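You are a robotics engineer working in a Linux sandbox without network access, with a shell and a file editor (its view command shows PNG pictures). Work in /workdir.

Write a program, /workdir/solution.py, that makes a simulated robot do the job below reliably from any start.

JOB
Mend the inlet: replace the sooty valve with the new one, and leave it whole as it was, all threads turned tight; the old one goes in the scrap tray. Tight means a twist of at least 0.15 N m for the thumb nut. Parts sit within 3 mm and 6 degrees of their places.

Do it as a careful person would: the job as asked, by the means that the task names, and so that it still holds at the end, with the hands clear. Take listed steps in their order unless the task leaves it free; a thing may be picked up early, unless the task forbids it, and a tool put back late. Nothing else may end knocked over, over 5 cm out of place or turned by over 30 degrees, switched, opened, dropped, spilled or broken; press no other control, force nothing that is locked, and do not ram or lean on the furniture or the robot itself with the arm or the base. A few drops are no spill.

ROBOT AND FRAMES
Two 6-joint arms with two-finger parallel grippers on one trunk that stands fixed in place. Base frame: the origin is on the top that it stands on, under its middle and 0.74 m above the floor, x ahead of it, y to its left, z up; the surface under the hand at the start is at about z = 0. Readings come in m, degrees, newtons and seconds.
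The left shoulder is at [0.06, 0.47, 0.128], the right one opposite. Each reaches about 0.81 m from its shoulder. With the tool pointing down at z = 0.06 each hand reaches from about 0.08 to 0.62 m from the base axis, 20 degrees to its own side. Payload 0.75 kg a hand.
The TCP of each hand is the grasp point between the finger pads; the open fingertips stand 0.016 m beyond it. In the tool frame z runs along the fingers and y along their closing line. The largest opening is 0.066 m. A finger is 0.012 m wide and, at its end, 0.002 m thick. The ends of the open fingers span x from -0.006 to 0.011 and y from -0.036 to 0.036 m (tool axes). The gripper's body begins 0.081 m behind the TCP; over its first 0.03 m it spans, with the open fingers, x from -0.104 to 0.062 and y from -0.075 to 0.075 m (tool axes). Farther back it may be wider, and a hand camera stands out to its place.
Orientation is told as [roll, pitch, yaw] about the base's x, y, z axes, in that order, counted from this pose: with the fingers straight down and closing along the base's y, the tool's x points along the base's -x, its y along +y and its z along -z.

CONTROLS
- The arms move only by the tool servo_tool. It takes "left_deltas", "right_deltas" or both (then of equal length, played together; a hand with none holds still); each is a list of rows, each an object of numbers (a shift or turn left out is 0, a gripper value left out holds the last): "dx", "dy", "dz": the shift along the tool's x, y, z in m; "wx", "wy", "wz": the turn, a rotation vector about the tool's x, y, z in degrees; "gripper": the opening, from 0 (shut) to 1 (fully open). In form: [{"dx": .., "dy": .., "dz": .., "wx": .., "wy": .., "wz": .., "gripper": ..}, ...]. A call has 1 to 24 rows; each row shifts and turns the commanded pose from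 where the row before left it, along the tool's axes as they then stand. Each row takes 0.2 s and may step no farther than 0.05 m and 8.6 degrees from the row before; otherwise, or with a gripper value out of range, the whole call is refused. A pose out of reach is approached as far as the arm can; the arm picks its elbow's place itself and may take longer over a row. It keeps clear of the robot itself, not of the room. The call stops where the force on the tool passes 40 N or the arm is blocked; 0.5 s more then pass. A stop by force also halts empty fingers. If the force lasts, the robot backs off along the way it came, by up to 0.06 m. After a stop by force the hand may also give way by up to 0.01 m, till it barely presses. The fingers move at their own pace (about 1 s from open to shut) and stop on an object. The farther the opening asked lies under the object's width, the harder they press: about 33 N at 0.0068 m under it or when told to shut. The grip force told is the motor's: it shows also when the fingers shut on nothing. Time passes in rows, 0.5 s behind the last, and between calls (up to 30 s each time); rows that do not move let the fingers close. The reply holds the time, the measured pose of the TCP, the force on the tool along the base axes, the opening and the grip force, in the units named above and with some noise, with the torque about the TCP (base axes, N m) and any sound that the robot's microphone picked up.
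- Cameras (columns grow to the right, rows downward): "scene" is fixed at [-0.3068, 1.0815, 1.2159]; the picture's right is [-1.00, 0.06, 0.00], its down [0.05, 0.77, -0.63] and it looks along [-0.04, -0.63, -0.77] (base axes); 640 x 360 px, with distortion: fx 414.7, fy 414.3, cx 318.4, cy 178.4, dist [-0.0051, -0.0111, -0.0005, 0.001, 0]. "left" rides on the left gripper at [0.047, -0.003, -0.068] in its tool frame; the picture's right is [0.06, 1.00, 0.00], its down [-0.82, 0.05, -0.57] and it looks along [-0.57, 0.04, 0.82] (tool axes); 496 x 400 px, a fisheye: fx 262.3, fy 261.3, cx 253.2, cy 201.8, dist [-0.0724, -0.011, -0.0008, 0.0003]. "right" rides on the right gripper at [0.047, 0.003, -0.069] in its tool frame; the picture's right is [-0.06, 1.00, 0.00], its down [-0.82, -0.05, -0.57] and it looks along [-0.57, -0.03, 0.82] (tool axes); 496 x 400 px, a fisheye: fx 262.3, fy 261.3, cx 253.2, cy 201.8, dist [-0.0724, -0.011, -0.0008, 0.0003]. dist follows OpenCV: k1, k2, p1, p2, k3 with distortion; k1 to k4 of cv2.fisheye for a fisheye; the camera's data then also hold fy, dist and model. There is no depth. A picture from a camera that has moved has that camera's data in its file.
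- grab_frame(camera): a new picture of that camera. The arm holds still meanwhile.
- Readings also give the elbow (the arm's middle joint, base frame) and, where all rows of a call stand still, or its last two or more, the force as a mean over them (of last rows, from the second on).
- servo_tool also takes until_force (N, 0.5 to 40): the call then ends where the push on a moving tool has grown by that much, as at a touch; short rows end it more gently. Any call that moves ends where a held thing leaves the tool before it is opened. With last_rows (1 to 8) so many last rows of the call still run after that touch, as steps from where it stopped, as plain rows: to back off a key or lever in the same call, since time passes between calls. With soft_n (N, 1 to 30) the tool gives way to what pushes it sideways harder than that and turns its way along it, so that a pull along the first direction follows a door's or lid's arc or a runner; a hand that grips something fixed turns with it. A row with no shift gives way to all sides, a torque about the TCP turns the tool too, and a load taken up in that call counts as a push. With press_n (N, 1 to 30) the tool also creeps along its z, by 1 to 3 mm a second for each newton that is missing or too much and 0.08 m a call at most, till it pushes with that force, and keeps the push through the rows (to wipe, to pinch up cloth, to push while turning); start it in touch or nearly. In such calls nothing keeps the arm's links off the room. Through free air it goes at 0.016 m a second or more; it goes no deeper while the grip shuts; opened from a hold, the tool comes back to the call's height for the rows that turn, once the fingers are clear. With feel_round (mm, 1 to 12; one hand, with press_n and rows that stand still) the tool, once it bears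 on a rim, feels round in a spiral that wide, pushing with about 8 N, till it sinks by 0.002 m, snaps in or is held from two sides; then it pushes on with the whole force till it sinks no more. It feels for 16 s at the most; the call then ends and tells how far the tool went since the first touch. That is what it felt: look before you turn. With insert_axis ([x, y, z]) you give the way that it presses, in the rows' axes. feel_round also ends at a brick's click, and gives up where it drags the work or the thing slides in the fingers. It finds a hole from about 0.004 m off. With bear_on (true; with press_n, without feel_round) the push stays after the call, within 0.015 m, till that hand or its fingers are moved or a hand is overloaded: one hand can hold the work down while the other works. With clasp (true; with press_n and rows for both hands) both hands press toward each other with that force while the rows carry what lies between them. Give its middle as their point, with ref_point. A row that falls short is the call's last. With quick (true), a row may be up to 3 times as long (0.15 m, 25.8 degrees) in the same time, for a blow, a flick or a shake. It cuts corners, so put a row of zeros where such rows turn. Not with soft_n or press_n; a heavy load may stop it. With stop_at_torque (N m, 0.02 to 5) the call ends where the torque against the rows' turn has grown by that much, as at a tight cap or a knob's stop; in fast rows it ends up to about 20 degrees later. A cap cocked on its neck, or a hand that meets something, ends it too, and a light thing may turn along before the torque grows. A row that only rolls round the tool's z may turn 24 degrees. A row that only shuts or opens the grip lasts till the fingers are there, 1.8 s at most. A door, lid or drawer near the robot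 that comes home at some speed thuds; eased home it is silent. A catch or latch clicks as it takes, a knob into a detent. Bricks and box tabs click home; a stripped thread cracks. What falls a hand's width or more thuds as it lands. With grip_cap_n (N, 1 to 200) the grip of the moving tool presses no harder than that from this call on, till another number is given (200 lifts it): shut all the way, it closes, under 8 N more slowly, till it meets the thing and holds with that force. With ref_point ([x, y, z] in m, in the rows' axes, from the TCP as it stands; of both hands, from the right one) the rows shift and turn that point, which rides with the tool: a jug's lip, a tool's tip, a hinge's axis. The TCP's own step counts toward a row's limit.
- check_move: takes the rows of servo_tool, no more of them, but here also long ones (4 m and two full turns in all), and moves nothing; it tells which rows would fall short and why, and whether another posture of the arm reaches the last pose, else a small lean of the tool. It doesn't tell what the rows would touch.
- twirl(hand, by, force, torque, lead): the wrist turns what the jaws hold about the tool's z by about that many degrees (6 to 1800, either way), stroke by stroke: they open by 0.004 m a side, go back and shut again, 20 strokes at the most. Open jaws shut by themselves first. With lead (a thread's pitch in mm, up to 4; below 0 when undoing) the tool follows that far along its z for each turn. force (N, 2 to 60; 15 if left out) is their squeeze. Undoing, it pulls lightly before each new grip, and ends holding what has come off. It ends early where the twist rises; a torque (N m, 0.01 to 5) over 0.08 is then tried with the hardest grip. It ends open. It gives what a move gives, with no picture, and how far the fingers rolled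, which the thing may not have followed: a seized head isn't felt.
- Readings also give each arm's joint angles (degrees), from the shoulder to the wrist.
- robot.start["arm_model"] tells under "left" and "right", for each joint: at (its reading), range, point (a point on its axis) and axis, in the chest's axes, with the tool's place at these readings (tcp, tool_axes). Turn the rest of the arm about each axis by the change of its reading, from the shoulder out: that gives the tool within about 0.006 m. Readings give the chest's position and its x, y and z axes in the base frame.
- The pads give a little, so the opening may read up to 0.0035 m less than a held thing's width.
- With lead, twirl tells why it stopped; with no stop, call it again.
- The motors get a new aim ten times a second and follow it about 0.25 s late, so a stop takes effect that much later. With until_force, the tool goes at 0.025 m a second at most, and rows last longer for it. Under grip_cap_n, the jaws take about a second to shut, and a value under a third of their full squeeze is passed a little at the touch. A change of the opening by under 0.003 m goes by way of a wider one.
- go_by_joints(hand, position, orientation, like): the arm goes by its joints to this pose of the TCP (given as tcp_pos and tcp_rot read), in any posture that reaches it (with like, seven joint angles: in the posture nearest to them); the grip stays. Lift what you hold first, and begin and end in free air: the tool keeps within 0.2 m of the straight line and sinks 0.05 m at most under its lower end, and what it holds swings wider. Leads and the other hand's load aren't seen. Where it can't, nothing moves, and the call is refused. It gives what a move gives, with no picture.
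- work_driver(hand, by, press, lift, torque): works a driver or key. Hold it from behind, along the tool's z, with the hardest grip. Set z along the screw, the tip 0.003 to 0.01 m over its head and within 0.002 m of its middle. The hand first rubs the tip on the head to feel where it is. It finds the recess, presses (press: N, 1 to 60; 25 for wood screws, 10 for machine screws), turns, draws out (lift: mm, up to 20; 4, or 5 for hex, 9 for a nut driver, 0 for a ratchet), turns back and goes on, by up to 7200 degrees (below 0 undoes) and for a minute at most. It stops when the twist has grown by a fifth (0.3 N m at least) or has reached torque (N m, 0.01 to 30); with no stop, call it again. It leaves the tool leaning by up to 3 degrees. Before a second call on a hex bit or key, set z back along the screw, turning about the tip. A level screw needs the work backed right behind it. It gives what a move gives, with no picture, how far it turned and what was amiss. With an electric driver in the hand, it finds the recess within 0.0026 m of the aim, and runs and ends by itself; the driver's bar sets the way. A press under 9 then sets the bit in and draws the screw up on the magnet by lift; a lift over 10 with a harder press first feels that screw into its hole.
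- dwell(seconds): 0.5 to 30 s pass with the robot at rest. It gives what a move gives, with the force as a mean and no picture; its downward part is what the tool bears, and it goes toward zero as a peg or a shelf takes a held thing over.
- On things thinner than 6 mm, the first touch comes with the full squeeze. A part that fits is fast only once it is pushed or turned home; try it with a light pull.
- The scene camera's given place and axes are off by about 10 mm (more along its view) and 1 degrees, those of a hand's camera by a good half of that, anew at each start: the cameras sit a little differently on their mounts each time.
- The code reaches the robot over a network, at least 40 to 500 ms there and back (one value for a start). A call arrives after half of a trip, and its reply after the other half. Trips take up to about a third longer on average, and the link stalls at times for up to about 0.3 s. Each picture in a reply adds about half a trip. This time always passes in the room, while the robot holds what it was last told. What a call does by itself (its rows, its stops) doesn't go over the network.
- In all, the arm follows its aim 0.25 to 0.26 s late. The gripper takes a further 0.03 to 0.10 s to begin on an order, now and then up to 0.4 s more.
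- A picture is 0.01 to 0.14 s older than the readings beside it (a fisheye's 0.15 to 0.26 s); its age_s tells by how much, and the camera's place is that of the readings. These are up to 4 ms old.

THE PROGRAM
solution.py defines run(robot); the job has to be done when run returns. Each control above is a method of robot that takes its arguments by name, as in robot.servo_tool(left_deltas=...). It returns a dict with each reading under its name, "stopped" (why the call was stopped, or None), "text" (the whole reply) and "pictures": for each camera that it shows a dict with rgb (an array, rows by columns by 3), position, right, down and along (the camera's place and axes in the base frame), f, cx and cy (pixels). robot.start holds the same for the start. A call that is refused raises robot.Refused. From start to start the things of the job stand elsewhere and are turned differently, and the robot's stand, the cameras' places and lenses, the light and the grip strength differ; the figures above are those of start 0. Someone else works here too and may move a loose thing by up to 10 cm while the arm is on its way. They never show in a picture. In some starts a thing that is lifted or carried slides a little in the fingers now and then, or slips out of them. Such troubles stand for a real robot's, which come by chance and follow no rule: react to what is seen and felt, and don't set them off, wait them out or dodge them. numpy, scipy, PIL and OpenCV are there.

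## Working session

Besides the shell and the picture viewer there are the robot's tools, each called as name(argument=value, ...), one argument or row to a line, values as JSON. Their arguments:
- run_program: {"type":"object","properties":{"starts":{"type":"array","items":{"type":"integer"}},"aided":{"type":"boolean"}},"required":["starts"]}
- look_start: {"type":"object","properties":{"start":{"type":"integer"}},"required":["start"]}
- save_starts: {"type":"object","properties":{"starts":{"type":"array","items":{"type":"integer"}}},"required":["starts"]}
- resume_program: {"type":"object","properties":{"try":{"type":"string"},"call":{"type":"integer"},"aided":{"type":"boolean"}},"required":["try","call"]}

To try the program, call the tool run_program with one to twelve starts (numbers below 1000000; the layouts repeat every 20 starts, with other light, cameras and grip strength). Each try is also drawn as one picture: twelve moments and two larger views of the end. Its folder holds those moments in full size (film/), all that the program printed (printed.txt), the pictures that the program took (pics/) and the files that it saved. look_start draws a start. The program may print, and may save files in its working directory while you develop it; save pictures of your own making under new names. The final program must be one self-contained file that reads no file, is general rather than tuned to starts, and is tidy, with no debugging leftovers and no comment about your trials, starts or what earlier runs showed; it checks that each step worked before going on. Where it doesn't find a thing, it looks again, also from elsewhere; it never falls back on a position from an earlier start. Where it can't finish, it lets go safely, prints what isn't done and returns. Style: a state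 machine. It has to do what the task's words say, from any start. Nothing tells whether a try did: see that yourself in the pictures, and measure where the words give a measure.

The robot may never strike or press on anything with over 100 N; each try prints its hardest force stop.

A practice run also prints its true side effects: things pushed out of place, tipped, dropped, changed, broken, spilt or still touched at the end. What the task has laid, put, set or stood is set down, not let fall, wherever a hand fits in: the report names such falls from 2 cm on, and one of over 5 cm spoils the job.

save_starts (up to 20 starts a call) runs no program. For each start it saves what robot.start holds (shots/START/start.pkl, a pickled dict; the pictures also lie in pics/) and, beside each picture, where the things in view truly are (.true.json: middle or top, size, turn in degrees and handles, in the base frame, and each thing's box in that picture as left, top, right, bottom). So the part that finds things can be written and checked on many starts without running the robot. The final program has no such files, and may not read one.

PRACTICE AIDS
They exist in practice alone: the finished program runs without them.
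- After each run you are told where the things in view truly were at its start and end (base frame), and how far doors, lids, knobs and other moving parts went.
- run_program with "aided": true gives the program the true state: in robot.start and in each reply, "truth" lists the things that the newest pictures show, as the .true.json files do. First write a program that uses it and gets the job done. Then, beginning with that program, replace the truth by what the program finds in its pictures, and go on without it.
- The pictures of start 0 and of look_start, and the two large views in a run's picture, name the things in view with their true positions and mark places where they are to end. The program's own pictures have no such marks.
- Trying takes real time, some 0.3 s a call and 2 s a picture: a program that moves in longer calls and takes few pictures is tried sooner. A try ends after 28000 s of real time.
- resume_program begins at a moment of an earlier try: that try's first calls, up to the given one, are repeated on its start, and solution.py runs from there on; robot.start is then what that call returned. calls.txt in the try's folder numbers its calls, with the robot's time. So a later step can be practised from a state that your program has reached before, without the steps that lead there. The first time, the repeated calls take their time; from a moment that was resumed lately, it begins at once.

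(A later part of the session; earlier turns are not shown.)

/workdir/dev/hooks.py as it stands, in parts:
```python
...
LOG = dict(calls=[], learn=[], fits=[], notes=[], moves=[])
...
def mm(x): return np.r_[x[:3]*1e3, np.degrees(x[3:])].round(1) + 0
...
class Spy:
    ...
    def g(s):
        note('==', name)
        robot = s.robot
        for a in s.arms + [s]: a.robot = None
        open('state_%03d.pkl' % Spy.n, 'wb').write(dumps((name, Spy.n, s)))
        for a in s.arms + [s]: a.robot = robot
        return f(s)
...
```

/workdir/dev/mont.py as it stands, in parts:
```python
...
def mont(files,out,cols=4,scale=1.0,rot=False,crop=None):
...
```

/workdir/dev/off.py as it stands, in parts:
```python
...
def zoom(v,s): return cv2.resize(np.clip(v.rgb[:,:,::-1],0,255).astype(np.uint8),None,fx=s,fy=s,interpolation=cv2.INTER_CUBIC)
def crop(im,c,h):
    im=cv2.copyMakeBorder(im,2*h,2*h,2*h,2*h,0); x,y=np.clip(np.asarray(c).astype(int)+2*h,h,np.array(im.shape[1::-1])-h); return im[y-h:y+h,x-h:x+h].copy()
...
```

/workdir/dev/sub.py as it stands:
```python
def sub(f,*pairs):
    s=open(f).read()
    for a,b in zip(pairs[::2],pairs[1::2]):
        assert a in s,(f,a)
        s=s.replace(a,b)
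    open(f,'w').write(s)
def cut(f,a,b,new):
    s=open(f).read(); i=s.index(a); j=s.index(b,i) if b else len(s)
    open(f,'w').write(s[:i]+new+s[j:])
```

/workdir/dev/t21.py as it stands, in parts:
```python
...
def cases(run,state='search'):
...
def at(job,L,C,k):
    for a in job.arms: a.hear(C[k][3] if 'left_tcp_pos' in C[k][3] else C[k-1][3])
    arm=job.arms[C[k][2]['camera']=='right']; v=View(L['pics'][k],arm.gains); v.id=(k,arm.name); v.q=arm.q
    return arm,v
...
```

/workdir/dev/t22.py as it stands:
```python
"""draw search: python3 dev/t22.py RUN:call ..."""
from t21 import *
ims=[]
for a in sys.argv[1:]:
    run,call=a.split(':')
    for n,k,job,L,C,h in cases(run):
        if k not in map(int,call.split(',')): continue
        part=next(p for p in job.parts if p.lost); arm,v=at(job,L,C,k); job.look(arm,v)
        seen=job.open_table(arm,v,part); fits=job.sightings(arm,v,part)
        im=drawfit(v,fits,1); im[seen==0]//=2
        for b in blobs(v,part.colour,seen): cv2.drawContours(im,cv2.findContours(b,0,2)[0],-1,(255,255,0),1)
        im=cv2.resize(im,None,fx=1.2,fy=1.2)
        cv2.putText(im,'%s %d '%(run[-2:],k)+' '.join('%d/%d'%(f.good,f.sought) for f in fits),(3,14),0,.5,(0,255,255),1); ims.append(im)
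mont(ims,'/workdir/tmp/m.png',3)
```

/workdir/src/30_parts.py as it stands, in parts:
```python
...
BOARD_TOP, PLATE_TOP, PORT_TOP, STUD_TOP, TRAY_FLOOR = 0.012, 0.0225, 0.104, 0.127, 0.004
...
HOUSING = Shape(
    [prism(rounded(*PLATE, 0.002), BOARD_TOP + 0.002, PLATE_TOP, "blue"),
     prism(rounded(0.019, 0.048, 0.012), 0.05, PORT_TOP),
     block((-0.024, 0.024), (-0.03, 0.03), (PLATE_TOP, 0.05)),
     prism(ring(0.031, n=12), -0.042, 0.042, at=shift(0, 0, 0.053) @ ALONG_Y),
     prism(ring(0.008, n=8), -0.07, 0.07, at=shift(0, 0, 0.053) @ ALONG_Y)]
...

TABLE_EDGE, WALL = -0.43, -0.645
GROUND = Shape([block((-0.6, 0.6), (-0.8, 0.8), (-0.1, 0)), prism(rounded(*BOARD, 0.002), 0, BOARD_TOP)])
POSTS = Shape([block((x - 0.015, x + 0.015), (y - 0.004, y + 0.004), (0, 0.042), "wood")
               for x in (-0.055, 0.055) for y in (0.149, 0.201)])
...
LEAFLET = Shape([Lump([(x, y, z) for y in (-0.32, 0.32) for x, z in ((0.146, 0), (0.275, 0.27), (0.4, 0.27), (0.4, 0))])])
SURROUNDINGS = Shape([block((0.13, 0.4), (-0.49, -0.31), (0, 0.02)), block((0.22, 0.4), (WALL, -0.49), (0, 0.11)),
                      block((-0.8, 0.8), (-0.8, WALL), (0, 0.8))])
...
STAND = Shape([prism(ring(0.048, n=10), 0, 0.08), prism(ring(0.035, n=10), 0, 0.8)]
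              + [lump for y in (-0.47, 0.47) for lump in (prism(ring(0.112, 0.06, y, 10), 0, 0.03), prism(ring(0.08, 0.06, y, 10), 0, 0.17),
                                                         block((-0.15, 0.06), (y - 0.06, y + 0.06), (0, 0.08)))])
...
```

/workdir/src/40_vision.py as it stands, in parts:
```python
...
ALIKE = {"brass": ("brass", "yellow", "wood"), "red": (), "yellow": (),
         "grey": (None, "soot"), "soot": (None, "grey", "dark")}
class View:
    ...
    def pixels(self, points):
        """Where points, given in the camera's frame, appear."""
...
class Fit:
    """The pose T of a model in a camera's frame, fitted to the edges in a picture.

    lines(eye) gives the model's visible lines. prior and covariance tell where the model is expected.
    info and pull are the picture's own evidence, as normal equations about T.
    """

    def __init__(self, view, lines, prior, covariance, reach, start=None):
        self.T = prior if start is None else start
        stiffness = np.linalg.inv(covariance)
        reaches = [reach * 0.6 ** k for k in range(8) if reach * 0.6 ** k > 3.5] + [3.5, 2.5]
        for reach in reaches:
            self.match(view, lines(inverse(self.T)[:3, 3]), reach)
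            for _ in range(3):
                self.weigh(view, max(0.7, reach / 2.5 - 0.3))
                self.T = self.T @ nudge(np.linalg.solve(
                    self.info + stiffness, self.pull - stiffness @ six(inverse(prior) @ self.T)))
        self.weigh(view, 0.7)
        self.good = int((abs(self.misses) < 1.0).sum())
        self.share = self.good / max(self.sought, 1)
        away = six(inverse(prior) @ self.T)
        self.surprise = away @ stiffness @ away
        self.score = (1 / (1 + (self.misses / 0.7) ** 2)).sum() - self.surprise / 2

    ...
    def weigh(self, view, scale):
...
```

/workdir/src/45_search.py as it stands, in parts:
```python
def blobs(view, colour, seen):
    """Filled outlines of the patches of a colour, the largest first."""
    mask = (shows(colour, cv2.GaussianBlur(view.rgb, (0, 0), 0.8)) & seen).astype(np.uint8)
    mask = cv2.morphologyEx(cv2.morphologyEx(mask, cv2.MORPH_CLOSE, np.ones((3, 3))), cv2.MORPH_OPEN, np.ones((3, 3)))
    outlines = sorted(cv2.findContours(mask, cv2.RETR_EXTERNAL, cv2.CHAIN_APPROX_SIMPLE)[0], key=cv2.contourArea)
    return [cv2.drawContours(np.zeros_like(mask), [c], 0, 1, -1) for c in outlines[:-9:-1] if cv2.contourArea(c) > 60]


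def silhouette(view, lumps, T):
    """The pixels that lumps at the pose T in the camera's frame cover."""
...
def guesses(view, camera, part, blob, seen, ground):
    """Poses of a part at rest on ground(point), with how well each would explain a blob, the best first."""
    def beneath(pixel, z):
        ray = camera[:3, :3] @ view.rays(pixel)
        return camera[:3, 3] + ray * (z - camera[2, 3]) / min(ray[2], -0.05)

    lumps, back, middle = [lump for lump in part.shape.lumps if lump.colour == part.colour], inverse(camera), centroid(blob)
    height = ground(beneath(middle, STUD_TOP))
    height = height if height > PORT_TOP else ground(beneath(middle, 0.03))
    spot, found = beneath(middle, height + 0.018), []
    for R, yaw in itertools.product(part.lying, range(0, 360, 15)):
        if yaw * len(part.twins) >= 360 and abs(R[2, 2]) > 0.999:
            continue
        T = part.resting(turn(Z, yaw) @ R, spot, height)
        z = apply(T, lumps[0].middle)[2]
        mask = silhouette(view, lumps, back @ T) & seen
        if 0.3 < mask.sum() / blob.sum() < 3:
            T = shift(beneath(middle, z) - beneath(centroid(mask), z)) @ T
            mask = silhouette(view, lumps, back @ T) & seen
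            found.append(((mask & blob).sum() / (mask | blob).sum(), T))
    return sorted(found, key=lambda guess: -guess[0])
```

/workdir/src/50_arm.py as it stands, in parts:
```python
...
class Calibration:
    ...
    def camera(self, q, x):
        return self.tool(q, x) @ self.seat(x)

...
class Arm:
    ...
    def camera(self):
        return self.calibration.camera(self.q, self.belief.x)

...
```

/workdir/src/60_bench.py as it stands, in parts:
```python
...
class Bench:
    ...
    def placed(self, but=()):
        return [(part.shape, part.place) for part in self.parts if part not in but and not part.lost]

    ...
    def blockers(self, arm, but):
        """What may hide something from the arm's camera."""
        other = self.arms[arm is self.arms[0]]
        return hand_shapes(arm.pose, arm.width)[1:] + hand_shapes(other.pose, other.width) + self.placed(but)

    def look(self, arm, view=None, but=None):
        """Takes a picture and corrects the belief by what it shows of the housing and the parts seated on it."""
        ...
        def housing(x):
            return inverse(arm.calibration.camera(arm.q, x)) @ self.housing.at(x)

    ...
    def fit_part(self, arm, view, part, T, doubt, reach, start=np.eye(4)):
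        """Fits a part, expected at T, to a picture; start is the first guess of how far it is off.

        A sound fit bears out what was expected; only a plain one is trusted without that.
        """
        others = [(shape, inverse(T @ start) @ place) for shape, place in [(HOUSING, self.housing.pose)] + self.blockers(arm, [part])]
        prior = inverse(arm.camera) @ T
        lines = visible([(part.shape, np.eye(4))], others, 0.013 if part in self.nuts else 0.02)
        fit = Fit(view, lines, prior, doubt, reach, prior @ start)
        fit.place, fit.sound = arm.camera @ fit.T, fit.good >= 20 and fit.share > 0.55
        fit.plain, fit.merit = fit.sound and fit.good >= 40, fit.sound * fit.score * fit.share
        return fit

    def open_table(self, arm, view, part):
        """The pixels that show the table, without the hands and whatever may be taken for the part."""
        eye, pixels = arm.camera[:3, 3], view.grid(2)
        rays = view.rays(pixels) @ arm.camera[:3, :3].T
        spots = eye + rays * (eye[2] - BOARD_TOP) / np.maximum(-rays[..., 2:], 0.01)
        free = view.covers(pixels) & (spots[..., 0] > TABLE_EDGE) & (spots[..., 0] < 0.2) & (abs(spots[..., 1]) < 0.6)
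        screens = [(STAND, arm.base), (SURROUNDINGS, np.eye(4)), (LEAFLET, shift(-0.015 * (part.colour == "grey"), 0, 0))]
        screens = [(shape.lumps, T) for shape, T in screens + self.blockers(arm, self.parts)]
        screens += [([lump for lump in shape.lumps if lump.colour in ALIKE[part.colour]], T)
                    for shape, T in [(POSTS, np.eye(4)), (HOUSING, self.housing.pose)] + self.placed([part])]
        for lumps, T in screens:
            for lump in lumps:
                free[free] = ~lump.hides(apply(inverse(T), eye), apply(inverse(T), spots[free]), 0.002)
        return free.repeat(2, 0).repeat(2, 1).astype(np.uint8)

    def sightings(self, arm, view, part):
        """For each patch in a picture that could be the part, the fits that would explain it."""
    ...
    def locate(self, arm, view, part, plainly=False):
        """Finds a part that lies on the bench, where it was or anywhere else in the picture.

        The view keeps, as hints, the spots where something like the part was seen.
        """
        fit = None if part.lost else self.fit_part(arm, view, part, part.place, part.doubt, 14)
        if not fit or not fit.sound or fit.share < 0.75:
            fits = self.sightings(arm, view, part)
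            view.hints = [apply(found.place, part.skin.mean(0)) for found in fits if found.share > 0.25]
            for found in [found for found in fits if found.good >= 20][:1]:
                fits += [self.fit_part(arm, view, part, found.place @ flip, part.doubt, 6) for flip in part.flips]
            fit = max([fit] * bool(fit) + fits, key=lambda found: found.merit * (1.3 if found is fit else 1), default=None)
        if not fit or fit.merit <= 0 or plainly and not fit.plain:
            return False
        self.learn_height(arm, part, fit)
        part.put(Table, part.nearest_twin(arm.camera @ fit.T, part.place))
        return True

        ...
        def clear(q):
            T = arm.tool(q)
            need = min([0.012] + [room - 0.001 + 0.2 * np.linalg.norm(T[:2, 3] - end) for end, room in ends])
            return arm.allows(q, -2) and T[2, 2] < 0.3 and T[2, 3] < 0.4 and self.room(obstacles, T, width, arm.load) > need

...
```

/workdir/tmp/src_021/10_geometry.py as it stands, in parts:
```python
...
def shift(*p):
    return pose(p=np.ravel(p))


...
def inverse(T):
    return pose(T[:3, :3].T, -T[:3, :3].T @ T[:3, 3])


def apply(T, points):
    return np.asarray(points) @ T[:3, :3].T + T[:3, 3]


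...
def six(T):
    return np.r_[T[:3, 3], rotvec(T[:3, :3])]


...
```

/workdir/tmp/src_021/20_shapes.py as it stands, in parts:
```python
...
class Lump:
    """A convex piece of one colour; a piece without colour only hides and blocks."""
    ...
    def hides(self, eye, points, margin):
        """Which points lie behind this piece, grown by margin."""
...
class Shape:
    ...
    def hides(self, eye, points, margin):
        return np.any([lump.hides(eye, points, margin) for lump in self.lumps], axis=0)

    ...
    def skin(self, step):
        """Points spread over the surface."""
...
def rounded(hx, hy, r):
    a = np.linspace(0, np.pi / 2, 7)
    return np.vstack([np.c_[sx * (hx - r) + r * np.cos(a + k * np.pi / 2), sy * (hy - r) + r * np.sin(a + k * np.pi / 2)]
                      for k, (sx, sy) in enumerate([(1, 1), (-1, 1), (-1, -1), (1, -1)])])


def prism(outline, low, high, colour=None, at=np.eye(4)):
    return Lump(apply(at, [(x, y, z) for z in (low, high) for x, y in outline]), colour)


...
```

View /workdir/tmp/m.png

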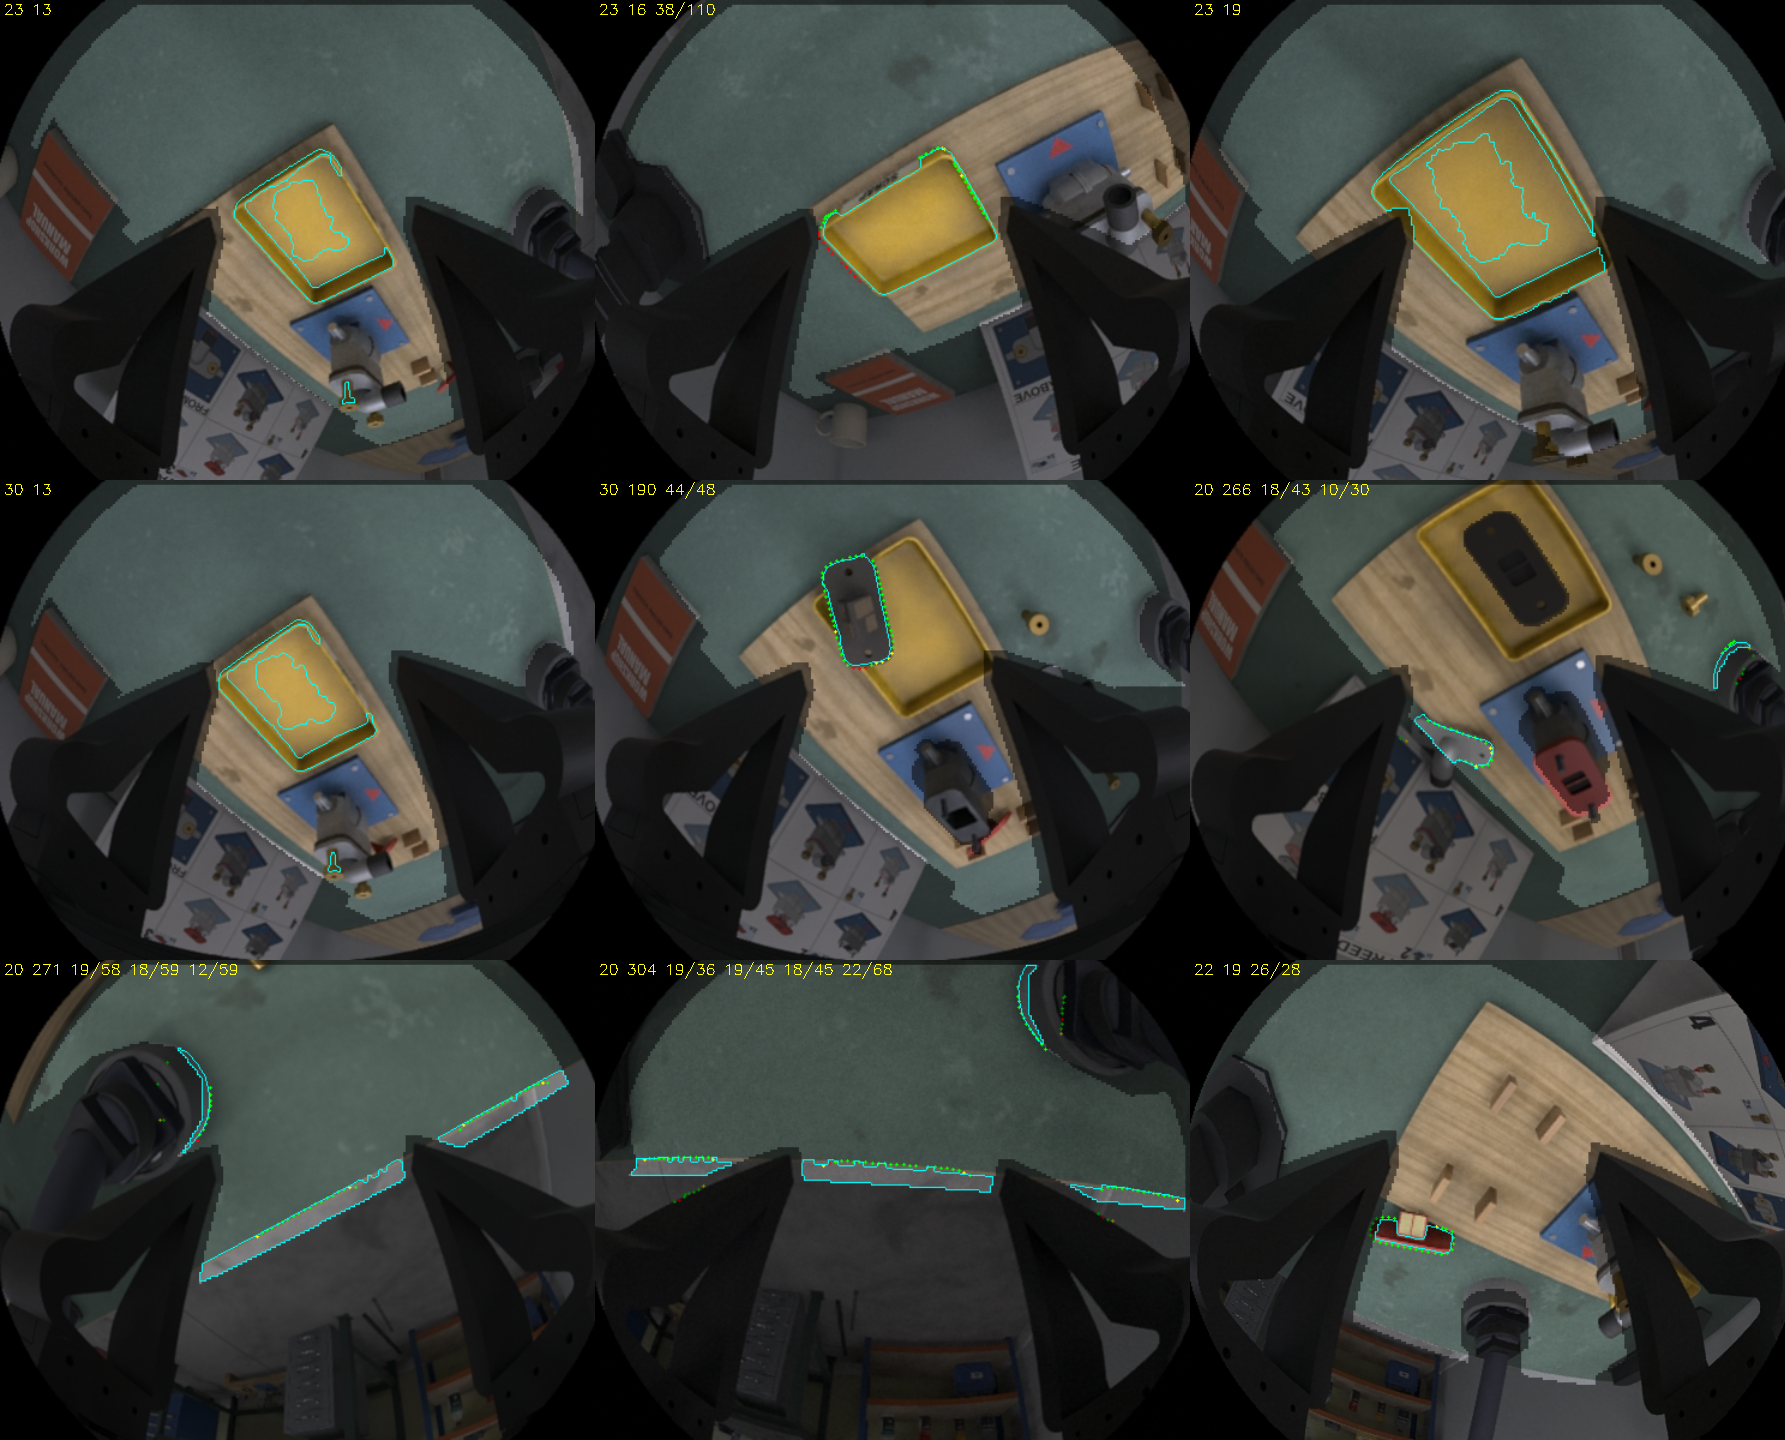

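```bash
cd /workdir; python3 - <<'E'
import sys; sys.path.insert(0,'dev')
from sub import *
sub('src/45_search.py','''    return [cv2.drawContours(np.zeros_like(mask), [c], 0, 1, -1) for c in outlines[:-9:-1] if cv2.contourArea(c) > 60]
''','''    outlines = [cv2.convexHull(c) if colour == "yellow" else c for c in outlines[:-9:-1] if cv2.contourArea(c) > 60]
    return [cv2.drawContours(np.zeros_like(mask), [c], 0, 1, -1) & seen for c in outlines]
''',
'''            mask = silhouette(view, lumps, back @ T) & seen
            found.append(((mask & blob).sum() / (mask | blob).sum(), T))
''','''            mask = silhouette(view, lumps, back @ T)
            if (mask & seen).sum() > 0.4 * mask.sum():
                found.append(((mask & blob).sum() / (mask & seen | blob).sum(), T))
''','''the largest first."""''','''the largest first; glare may break up the yellow of the tray."""''')
sub('src/30_parts.py','TABLE_EDGE, WALL = -0.43','TABLE_EDGE, WALL = -0.4')
f='src/60_bench.py'
cut(f,'        screens = [(STAND, arm.base)','        return free.repeat','''        drab = part.colour in ("grey", "soot")
        screens = [(STAND.lumps, arm.base, 0.012 * drab), (SURROUNDINGS.lumps, np.eye(4), 0), (LEAFLET.lumps, np.eye(4), 0.016 * drab)]
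        screens += [(shape.lumps, T, 0.0005) for shape, T in self.blockers(arm, self.parts)]
        screens += [([lump for lump in shape.lumps if lump.colour in ALIKE[part.colour]], T, 0.002)
                    for shape, T in [(POSTS, np.eye(4)), (HOUSING, self.housing.pose)] + self.placed([part])]
        for lumps, T, margin in screens:
            for lump in lumps:
                free[free] = ~lump.hides(apply(inverse(T), eye), apply(inverse(T), spots[free]), margin)
''')
cut(f,'        fit = None if part.lost','        self.learn_height','''        fit = self.fit_part(arm, view, part, part.place, part.doubt, 14)
        if not fit.sound or fit.share < 0.75 or part.lost:
            fits = self.sightings(arm, view, part)
            view.hints = [apply(found.place, part.skin.mean(0)) for found in fits if found.share > 0.25]
            for found in [found for found in fits if found.good >= 20][:1]:
                fits += [self.fit_part(arm, view, part, found.place @ flip, part.doubt, 6) for flip in part.flips]
            fit = max([fit] + fits, key=lambda found: found.merit * (1.3 if found is fit and not part.lost else 1))
        if fit.merit <= 0 or plainly and not fit.plain:
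            return False
''')
E
python3 dev/t22.py 021_start23:13,16,19 021_start30:13,241 021_start13:13; python3 - <<'E'
import sys; sys.path.insert(0,'/workdir/dev')
from t21 import *
for n,k,job,L,C,h in cases('021_start23'):
    if k!=16: continue
    part=job.tray; arm,v=at(job,L,C,k); job.look(arm,v); print(arm.gains)
    seen=job.open_table(arm,v,part)
    for b in blobs(v,part.colour,seen):
        for o,T in guesses(v,arm.camera,part,b,seen,job.ground)[:4]:
            f=job.fit_part(arm,v,part,T,part.doubt*4,10); print(round(o,2),mm(six(T)),f.good,f.sought,mm(six(f.place)))
    print([t for t in C[k][3]['truth'] if 'tray' in t['name']],h)
E
```

```text
[0.9572 0.9707 1.0809]
0.95 [ -50.3 -175.5   12.     0.     0.     0. ] 45 115 [ -50.9 -178.8    9.9    0.     0.2   -2.3]
0.82 [ -50.1 -174.9   12.     0.     0.   165. ] 41 105 [ -43.9 -177.6   10.8   -0.1   -0.1  175.9]
0.82 [ -49.9 -177.3   12.     0.     0.    15. ] 44 99 [ -48.2 -175.5   11.8    0.     0.     0.6]
0.73 [ -49.9 -174.6   12.     0.     0.   150. ] 10 95 [ -49.  -177.2   11.6    0.1   -0.1  158. ]
[{'name': 'scrap tray', 'top': [0.26, -0.155, 0.016], 'size': [0.144, 0.104], 'yaw': -90.0}, {'name': 'scrap tray', 'centre': [0.26, -0.155, 0.027], 'size': [0.15, 0.11, 0.03], 'yaw': -90.0, 'tilt': 0, 'foot_top_z': [0.012, 0.042]}] [0.31 0.02 0.  ]
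```

View /workdir/tmp/m.png

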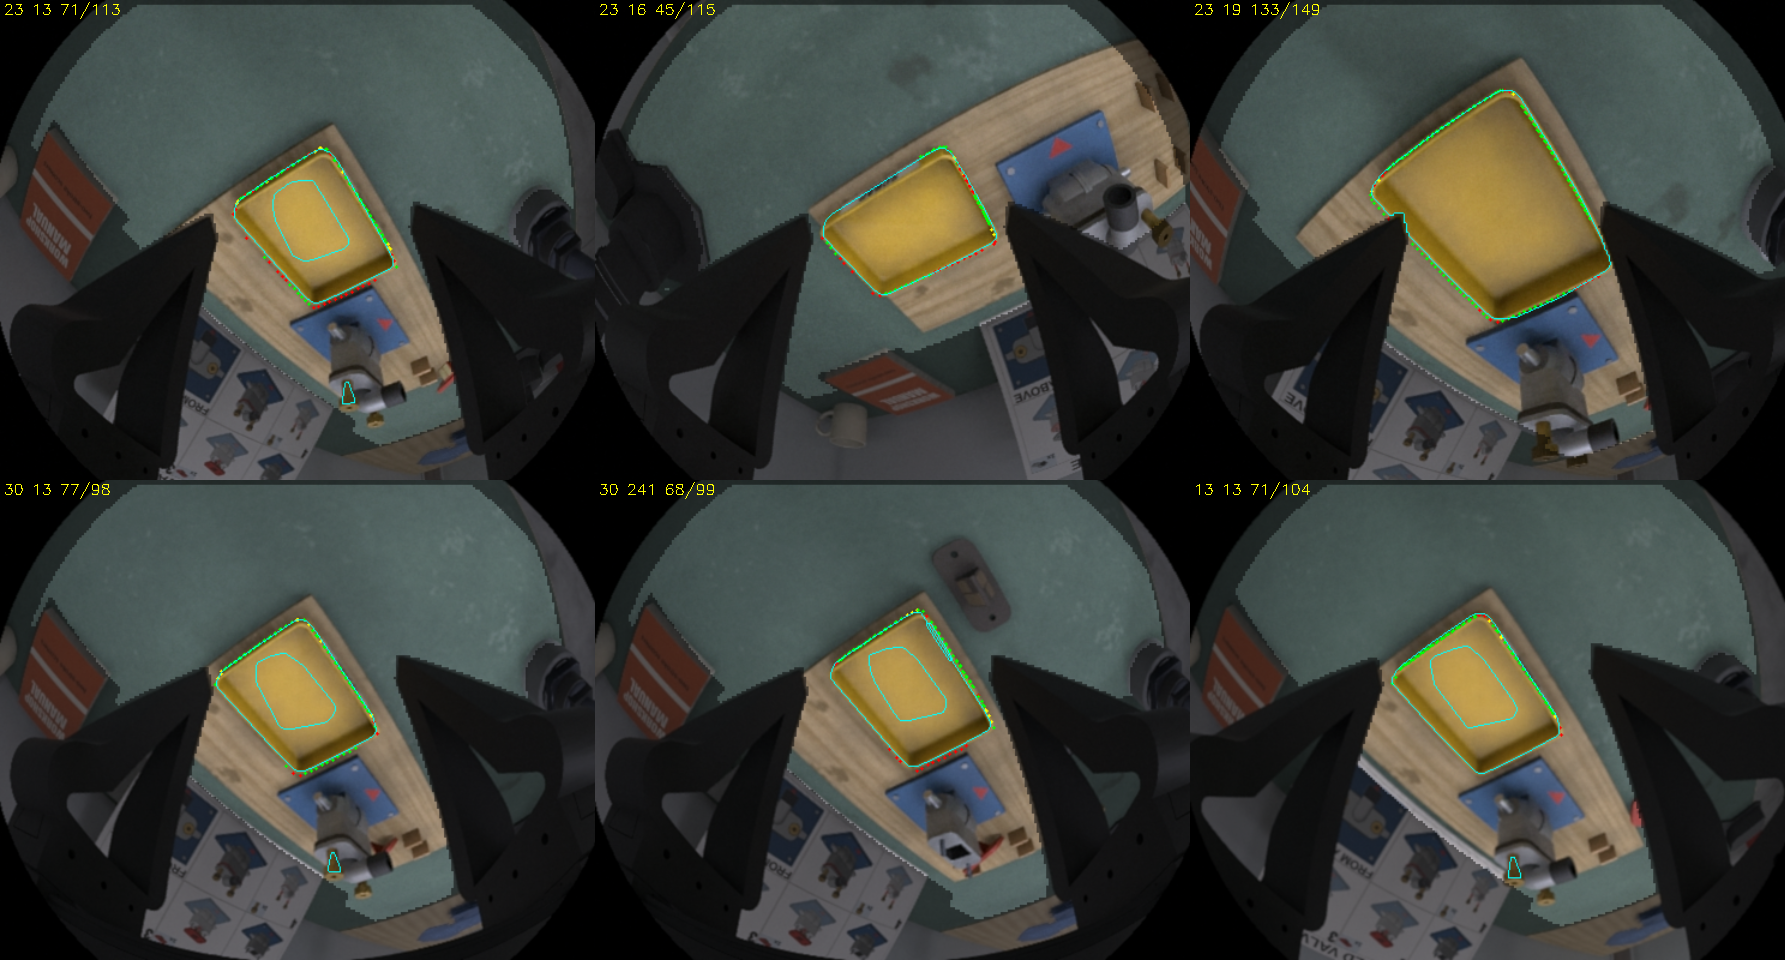

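```bash
cd /workdir; cat > dev/t23.py <<'E'
from t21 import *
import off
S=[]
for run in ['021_start%d'%s for s in (13,14,17,18,19,20,22,23,26,30)]:
    for n,k,job,L,C,h in cases(run):
        if k>20: break
        if not job.tray.lost: continue
        arm,v=at(job,L,C,k); job.look(arm,v); S.append((job,arm,v,arm.camera.copy()))
print(len(S))
def shape(hx,hy,H,r):
    TR=(hx,hy); rim=rounded(*TR,r)
    walls=[rim[side*rim[:,k]>TR[k]-0.0035*r/.008] for k in (0,1) for side in (-1,1)]
    return Shape([prism(rim,0,TRAY_FLOOR,'yellow')]+[prism(w,0,H,'yellow') for w in walls])
for hx,hy,H,r in [(.055,.075,.03,.008),(.055,.075,.026,.008),(.055,.075,.022,.008),(.054,.074,.03,.008),(.054,.074,.026,.008),(.053,.073,.03,.008),(.053,.073,.026,.008),(.055,.075,.03,.012)]:
    sh=shape(hx,hy,H,r); g=[];P=[]
    for job,arm,v,cam in S:
        job.tray.shape=sh
        f=job.fit_part(arm,v,job.tray,shift(-.05,-.175,.012),job.tray.doubt,8); g.append(f.share); P.append(mm(six(f.place))[[0,1,2,5]])
        for x in LOG.values(): x.clear()
    print(hx,hy,H,r,np.round(np.mean(g),2),np.round(np.min(g),2),np.mean(P,0).round(1),np.std(P,0).round(1))
E
python3 dev/t23.py; python3 dev/show.py 021_start23 16 19 -c 2 -s 4 -k 130 60 380 300 -n
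```

```text
14
0.055 0.075 0.03 0.008 0.58 0.37 [ -47.9 -173.6   11.6   -0. ] [1.3 1.5 0.6 0.5]
0.055 0.075 0.026 0.008 0.6 0.44 [ -48.3 -173.7   11.6   -0.2] [1.2 1.3 0.3 0.7]
0.055 0.075 0.022 0.008 0.78 0.54 [ -47.7 -174.1   11.4   -0.1] [1.2 2.7 0.7 0.3]
0.054 0.074 0.03 0.008 0.65 0.52 [ -49.1 -174.    11.4   -0.3] [1.8 0.9 0.4 0.6]
0.054 0.074 0.026 0.008 0.76 0.48 [ -48.7 -174.6   11.    -0. ] [1.3 2.1 0.7 0.3]
0.053 0.073 0.03 0.008 0.71 0.48 [ -49.9 -175.3   11.1   -0.3] [1.3 1.5 0.6 0.6]
0.053 0.073 0.026 0.008 0.78 0.54 [ -48.9 -175.6   12.1    0. ] [1.3 1.7 0.7 0.4]
0.055 0.075 0.03 0.012 0.61 0.4 [ -47.9 -173.6   11.4   -0.2] [1.7 1.5 0.5 0.7]
```

View /workdir/tmp/m.png

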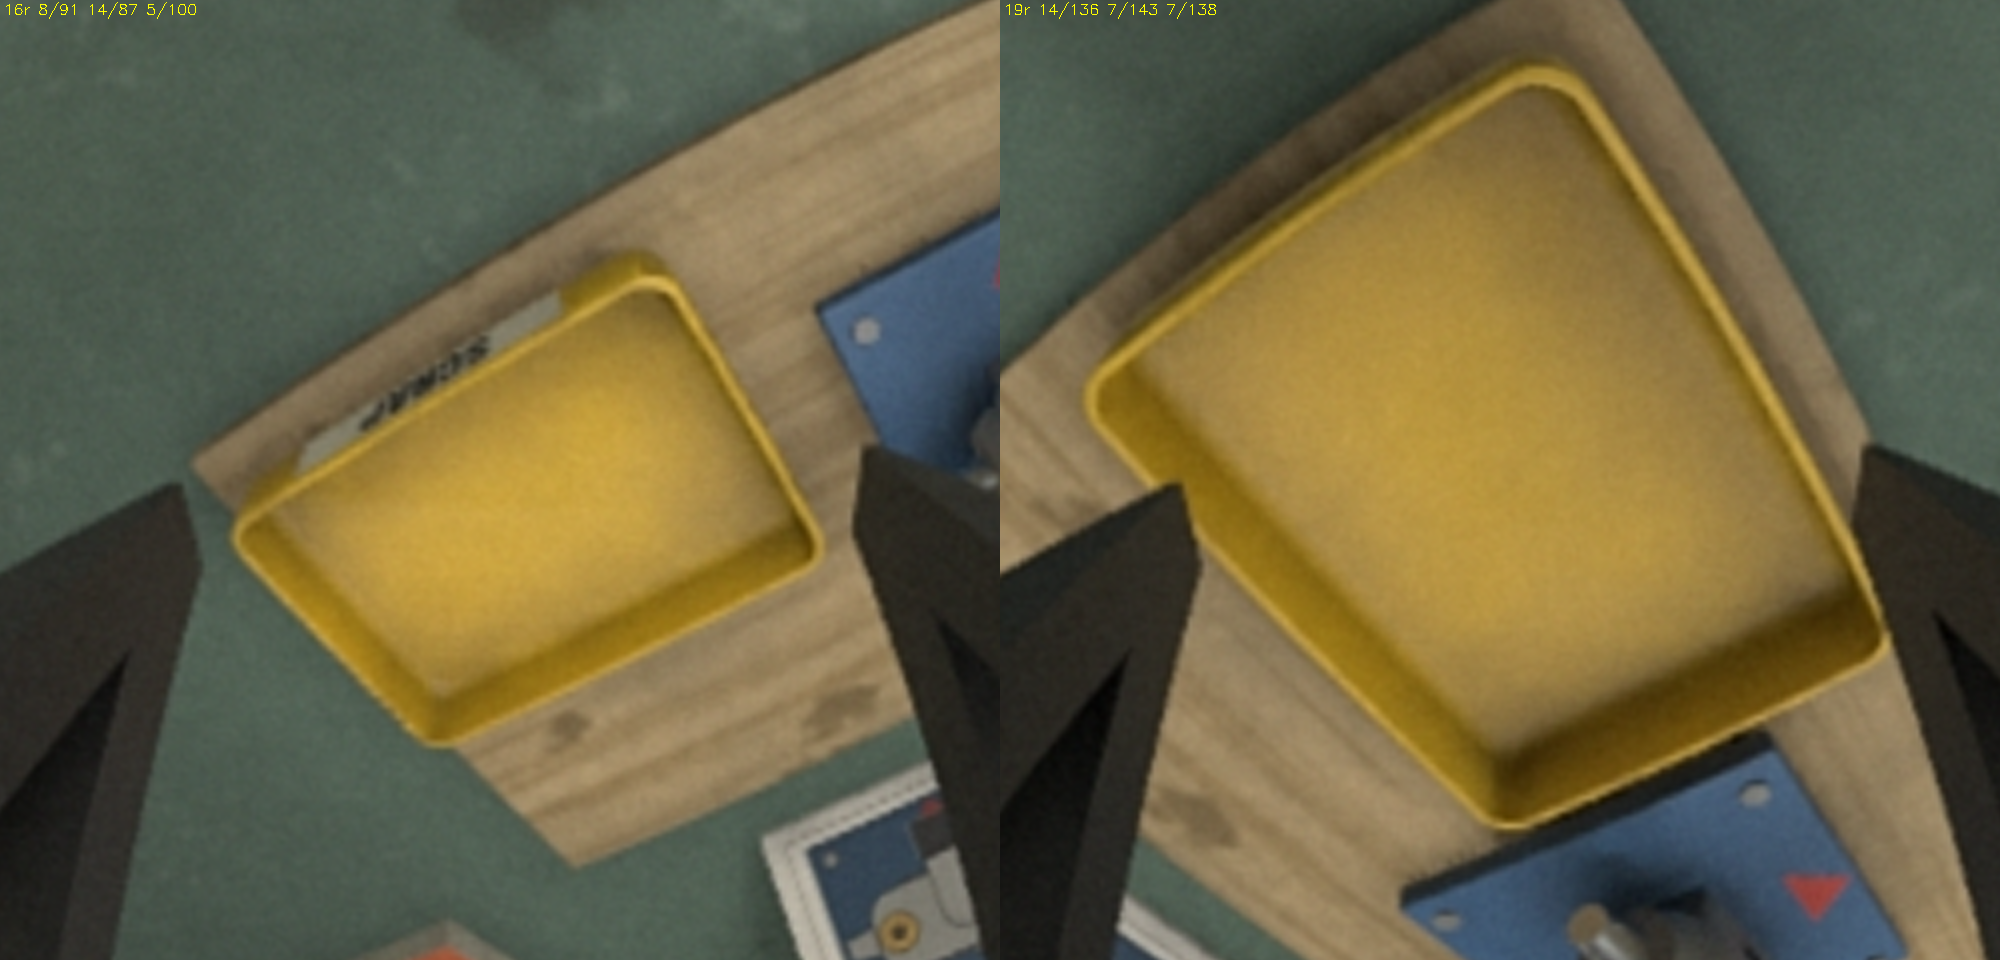

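```bash
cd /workdir; python3 - <<'E'
import sys; sys.path.insert(0,'dev')
from sub import *
sub('src/40_vision.py','''    info and pull are the picture's own evidence, as normal equations about T.
''','''    An edge counts as found within slack pixels. info and pull are the picture's own evidence, as normal equations about T.
''','reach, start=None):','reach, start=None, slack=1.0):',
'max(0.7, reach / 2.5 - 0.3)','max(0.7 * slack, reach / 2.5 - 0.3)',
'''        self.weigh(view, 0.7)
        self.good = int((abs(self.misses) < 1.0).sum())''','''        self.weigh(view, 0.7 * slack)
        self.good = int((abs(self.misses) < slack).sum())''',
'(self.misses / 0.7) ** 2)).sum()','(self.misses / (0.7 * slack)) ** 2)).sum()',
'+ [3.5, 2.5]','+ [3.5, 1.5 + slack]')
sub('src/60_bench.py','reach, prior @ start)\n        fit.place','reach, prior @ start, 2.5 if part is self.tray else 1.0)\n        fit.place')
E
sed -i 's/^for hx,hy,H,r in .*/for hx,hy,H,r in [(.055,.075,.03,.008)]:/' dev/t23.py; python3 dev/t23.py; python3 dev/show.py 021_start30 203-206 -c 2 -s 1.5 -m 1;  grep -E "^(20[2-6]) " runs/021_start30/notes.txt | cut -c1-120 | head -20
```

```text
14
0.055 0.075 0.03 0.008 0.73 0.57 [ -48.  -173.7   11.5   -0.1] [1.4 1.5 0.3 0.5]
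202 look r 17/17 corr [0.1 0. 0.1 0.1 0. -0.1] slid [0. 0. 0.] at [-26 -220 72]
202 fit sooty valve 95/116 moved [-2. -1.8 0.1 -0.3 1.1 -0.2] tilt 13
202 hold 0.0442 [2.5 0.9 2.2 -0.9 1.1 0.1]
204 look r 39/46 corr [1.1 0.5 -0.5 0. -0.1 0.] slid [0. 0. 0.] at [-43 -201 99]
204 fit sooty valve 98/123 moved [0. 0.1 0.3 0.3 1.3 0.] tilt 2
204 hold 0.0442 [2.4 0.6 2. -2.2 0.8 0.1]
204 fit scrap tray 11/74 moved [-2.1 -2.9 -0.4 -0.2 0. -0.1] tilt 0
206 look r 29/39 corr [-0.1 0.3 -0.1 0.1 0.1 0.1] slid [0. 0. 0.] at [-42 -200 154]
206 fit sooty valve 97/116 moved [0. 0. 0.1 0. 1.1 0.] tilt 1
206 hold 0.0442 [2.4 0.4 1.9 -3.3 0.8 0.1]
206 fit scrap tray 4/28 moved [0.6 -0.8 0. 0. 0. 1.3] tilt 0
206 TROUBLE the scrap tray is not where it was
206 == recover
```

View /workdir/tmp/m.png

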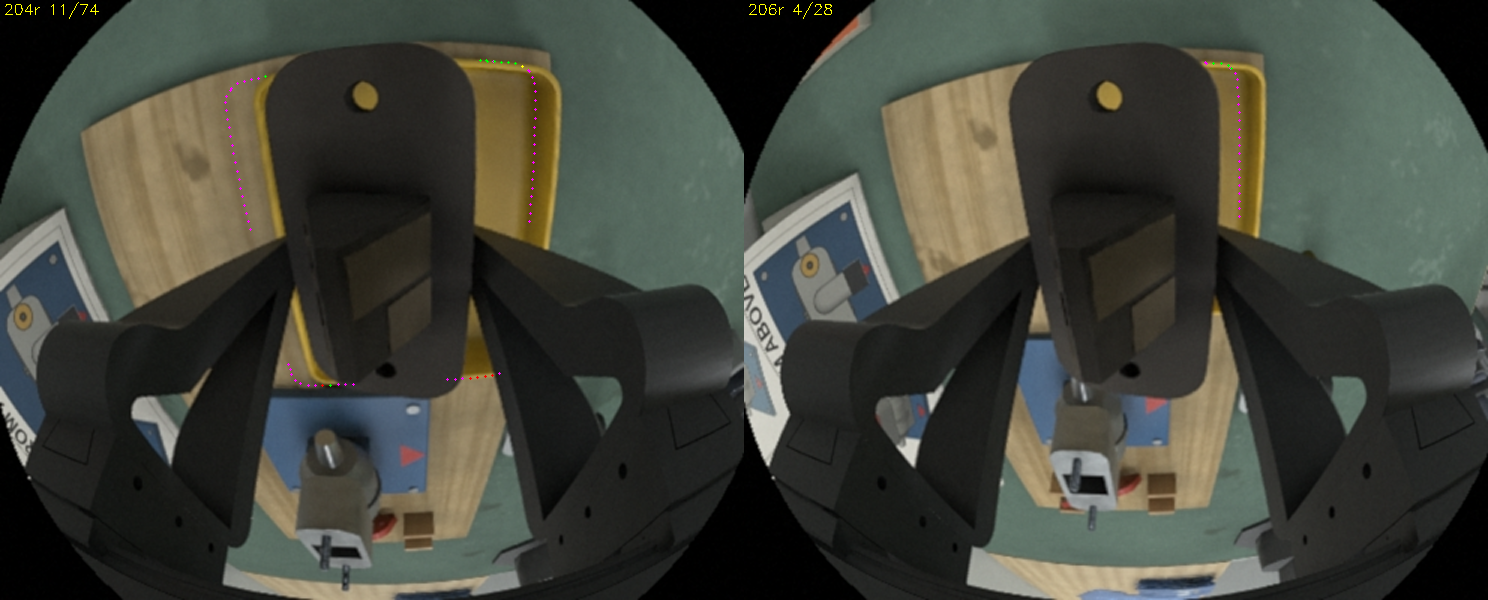

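```bash
cd /workdir; cat > dev/t24.py <<'E'
from t21 import *
ims=[]
for run,kk in [('021_start23',13),('021_start23',16),('021_start13',13)]:
    for n,k,job,L,C,h in cases(run):
        if k!=kk: continue
        arm,v=at(job,L,C,k); job.look(arm,v)
        f=job.fit_part(arm,v,job.tray,shift(-.05,-.175,.012),job.tray.doubt,20); F=LOG['fits'][-1]
        im=zoom(v,4)
        for p in F['all']: cv2.circle(im,tuple(((p+.5)*4-.5).round().astype(int)),2,(255,0,255),-1)
        for p,e in zip(f.targets,f.misses): cv2.circle(im,tuple(((p+.5)*4-.5).round().astype(int)),2,(0,255,0) if abs(e)<2.5 else (0,0,255),-1)
        print(f.good,f.sought); ims.append(crop(im,F['all'].mean(0)*4,330)); break
mont(ims,'/workdir/tmp/m.png',3)
E
python3 dev/t24.py
```

```text
88 113
60 114
89 118
```

View /workdir/tmp/m.png

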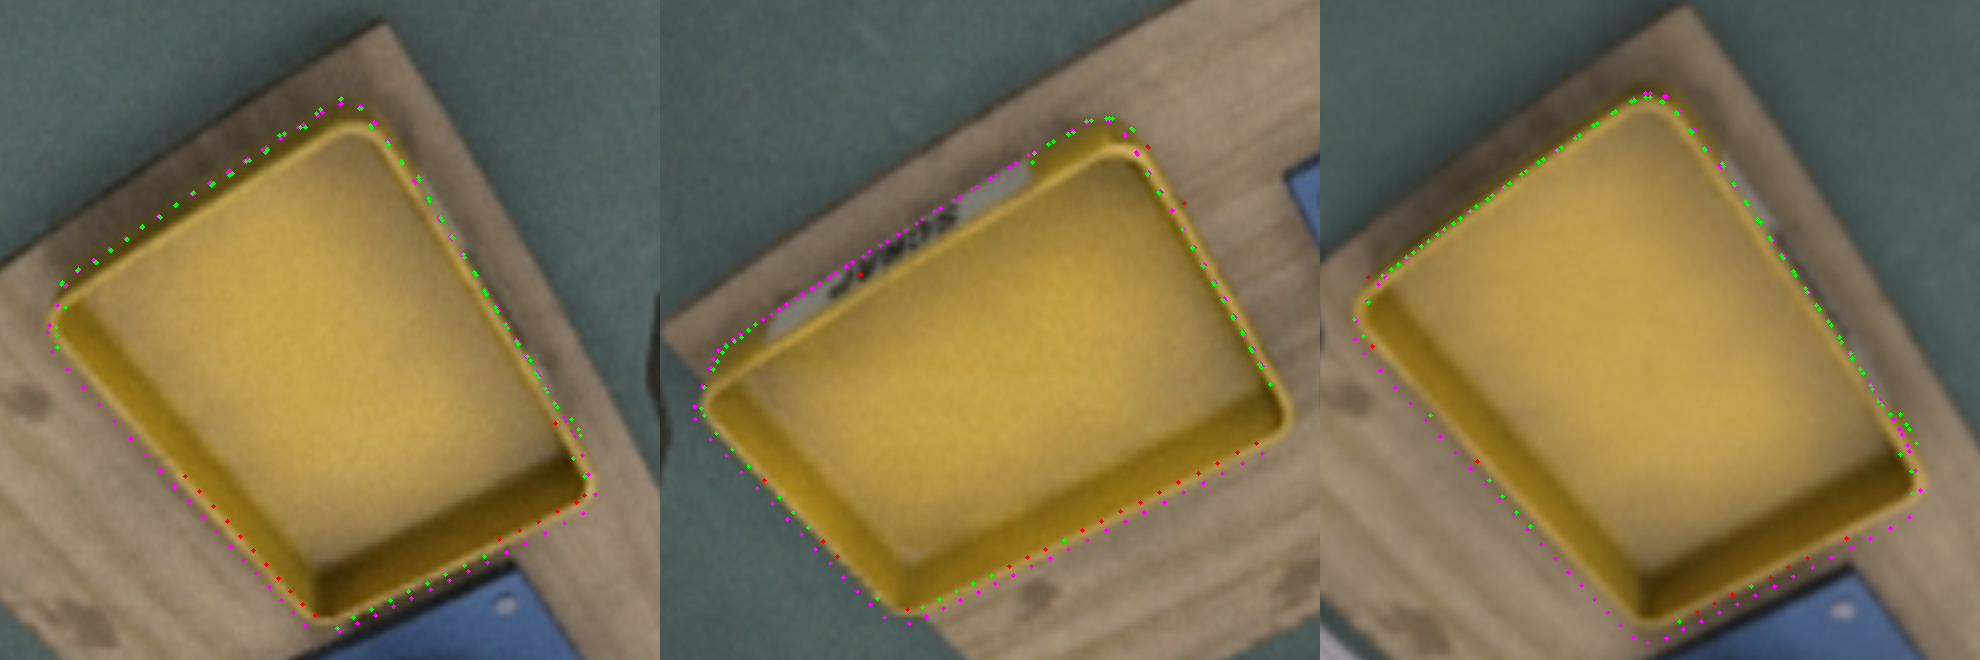

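```bash
cd /workdir; python3 - <<'E'
import sys; sys.path.insert(0,'dev')
from sub import *
cut('dev/t23.py','def shape','    sh=shape','''def shape(hx,hy,H,t):
    rim,foot=rounded(hx,hy,.008),rounded(hx-t,hy-t,.008)
    sides=[side*rim[:,k]>(hx,hy)[k]-0.0035 for k in (0,1) for side in (-1,1)]
    return Shape([prism(rounded(hx-t-.002,hy-t-.002,.008),.001,TRAY_FLOOR,'yellow')]+[Lump([(*p,0) for p in foot[s]]+[(*p,H) for p in rim[s]],'yellow') for s in sides])
for hx,hy,H,r in [(.055,.075,.03,0),(.055,.075,.03,.002),(.055,.075,.03,.004),(.055,.075,.03,.006),(.054,.074,.03,.002),(.054,.074,.028,.002),(.054,.074,.028,.004),(.053,.073,.028,.0)]:
''')
sub('dev/t23.py','g.append(f.share)','g.append((abs(f.misses)<1).sum()/f.sought)')
E
python3 dev/t23.py
```

```text
14
0.055 0.075 0.03 0 0.47 0.35 [ -50.4 -174.    11.5   -0.2] [2.  0.8 0.3 0.6]
0.055 0.075 0.03 0.002 0.5 0.35 [ -51.2 -175.1   11.3   -0. ] [1.3 1.  0.2 1.1]
0.055 0.075 0.03 0.004 0.7 0.51 [ -51.8 -176.7   11.3    0.1] [1.2 1.7 0.2 0.3]
0.055 0.075 0.03 0.006 0.7 0.51 [ -51.5 -177.8   11.4    0.2] [1.5 2.2 0.2 0.3]
0.054 0.074 0.03 0.002 0.67 0.49 [ -51.3 -176.3   11.4   -0.1] [0.8 1.4 0.2 0.7]
0.054 0.074 0.028 0.002 0.75 0.55 [ -50.6 -176.5   11.6   -0.2] [0.9 0.7 0.2 0.4]
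0.054 0.074 0.028 0.004 0.77 0.63 [ -50.7 -177.5   11.8    0. ] [1.  0.7 0.3 0.5]
0.053 0.073 0.028 0.0 0.8 0.68 [ -49.7 -175.9   11.7   -0.1] [0.9 1.  0.2 0.3]
```

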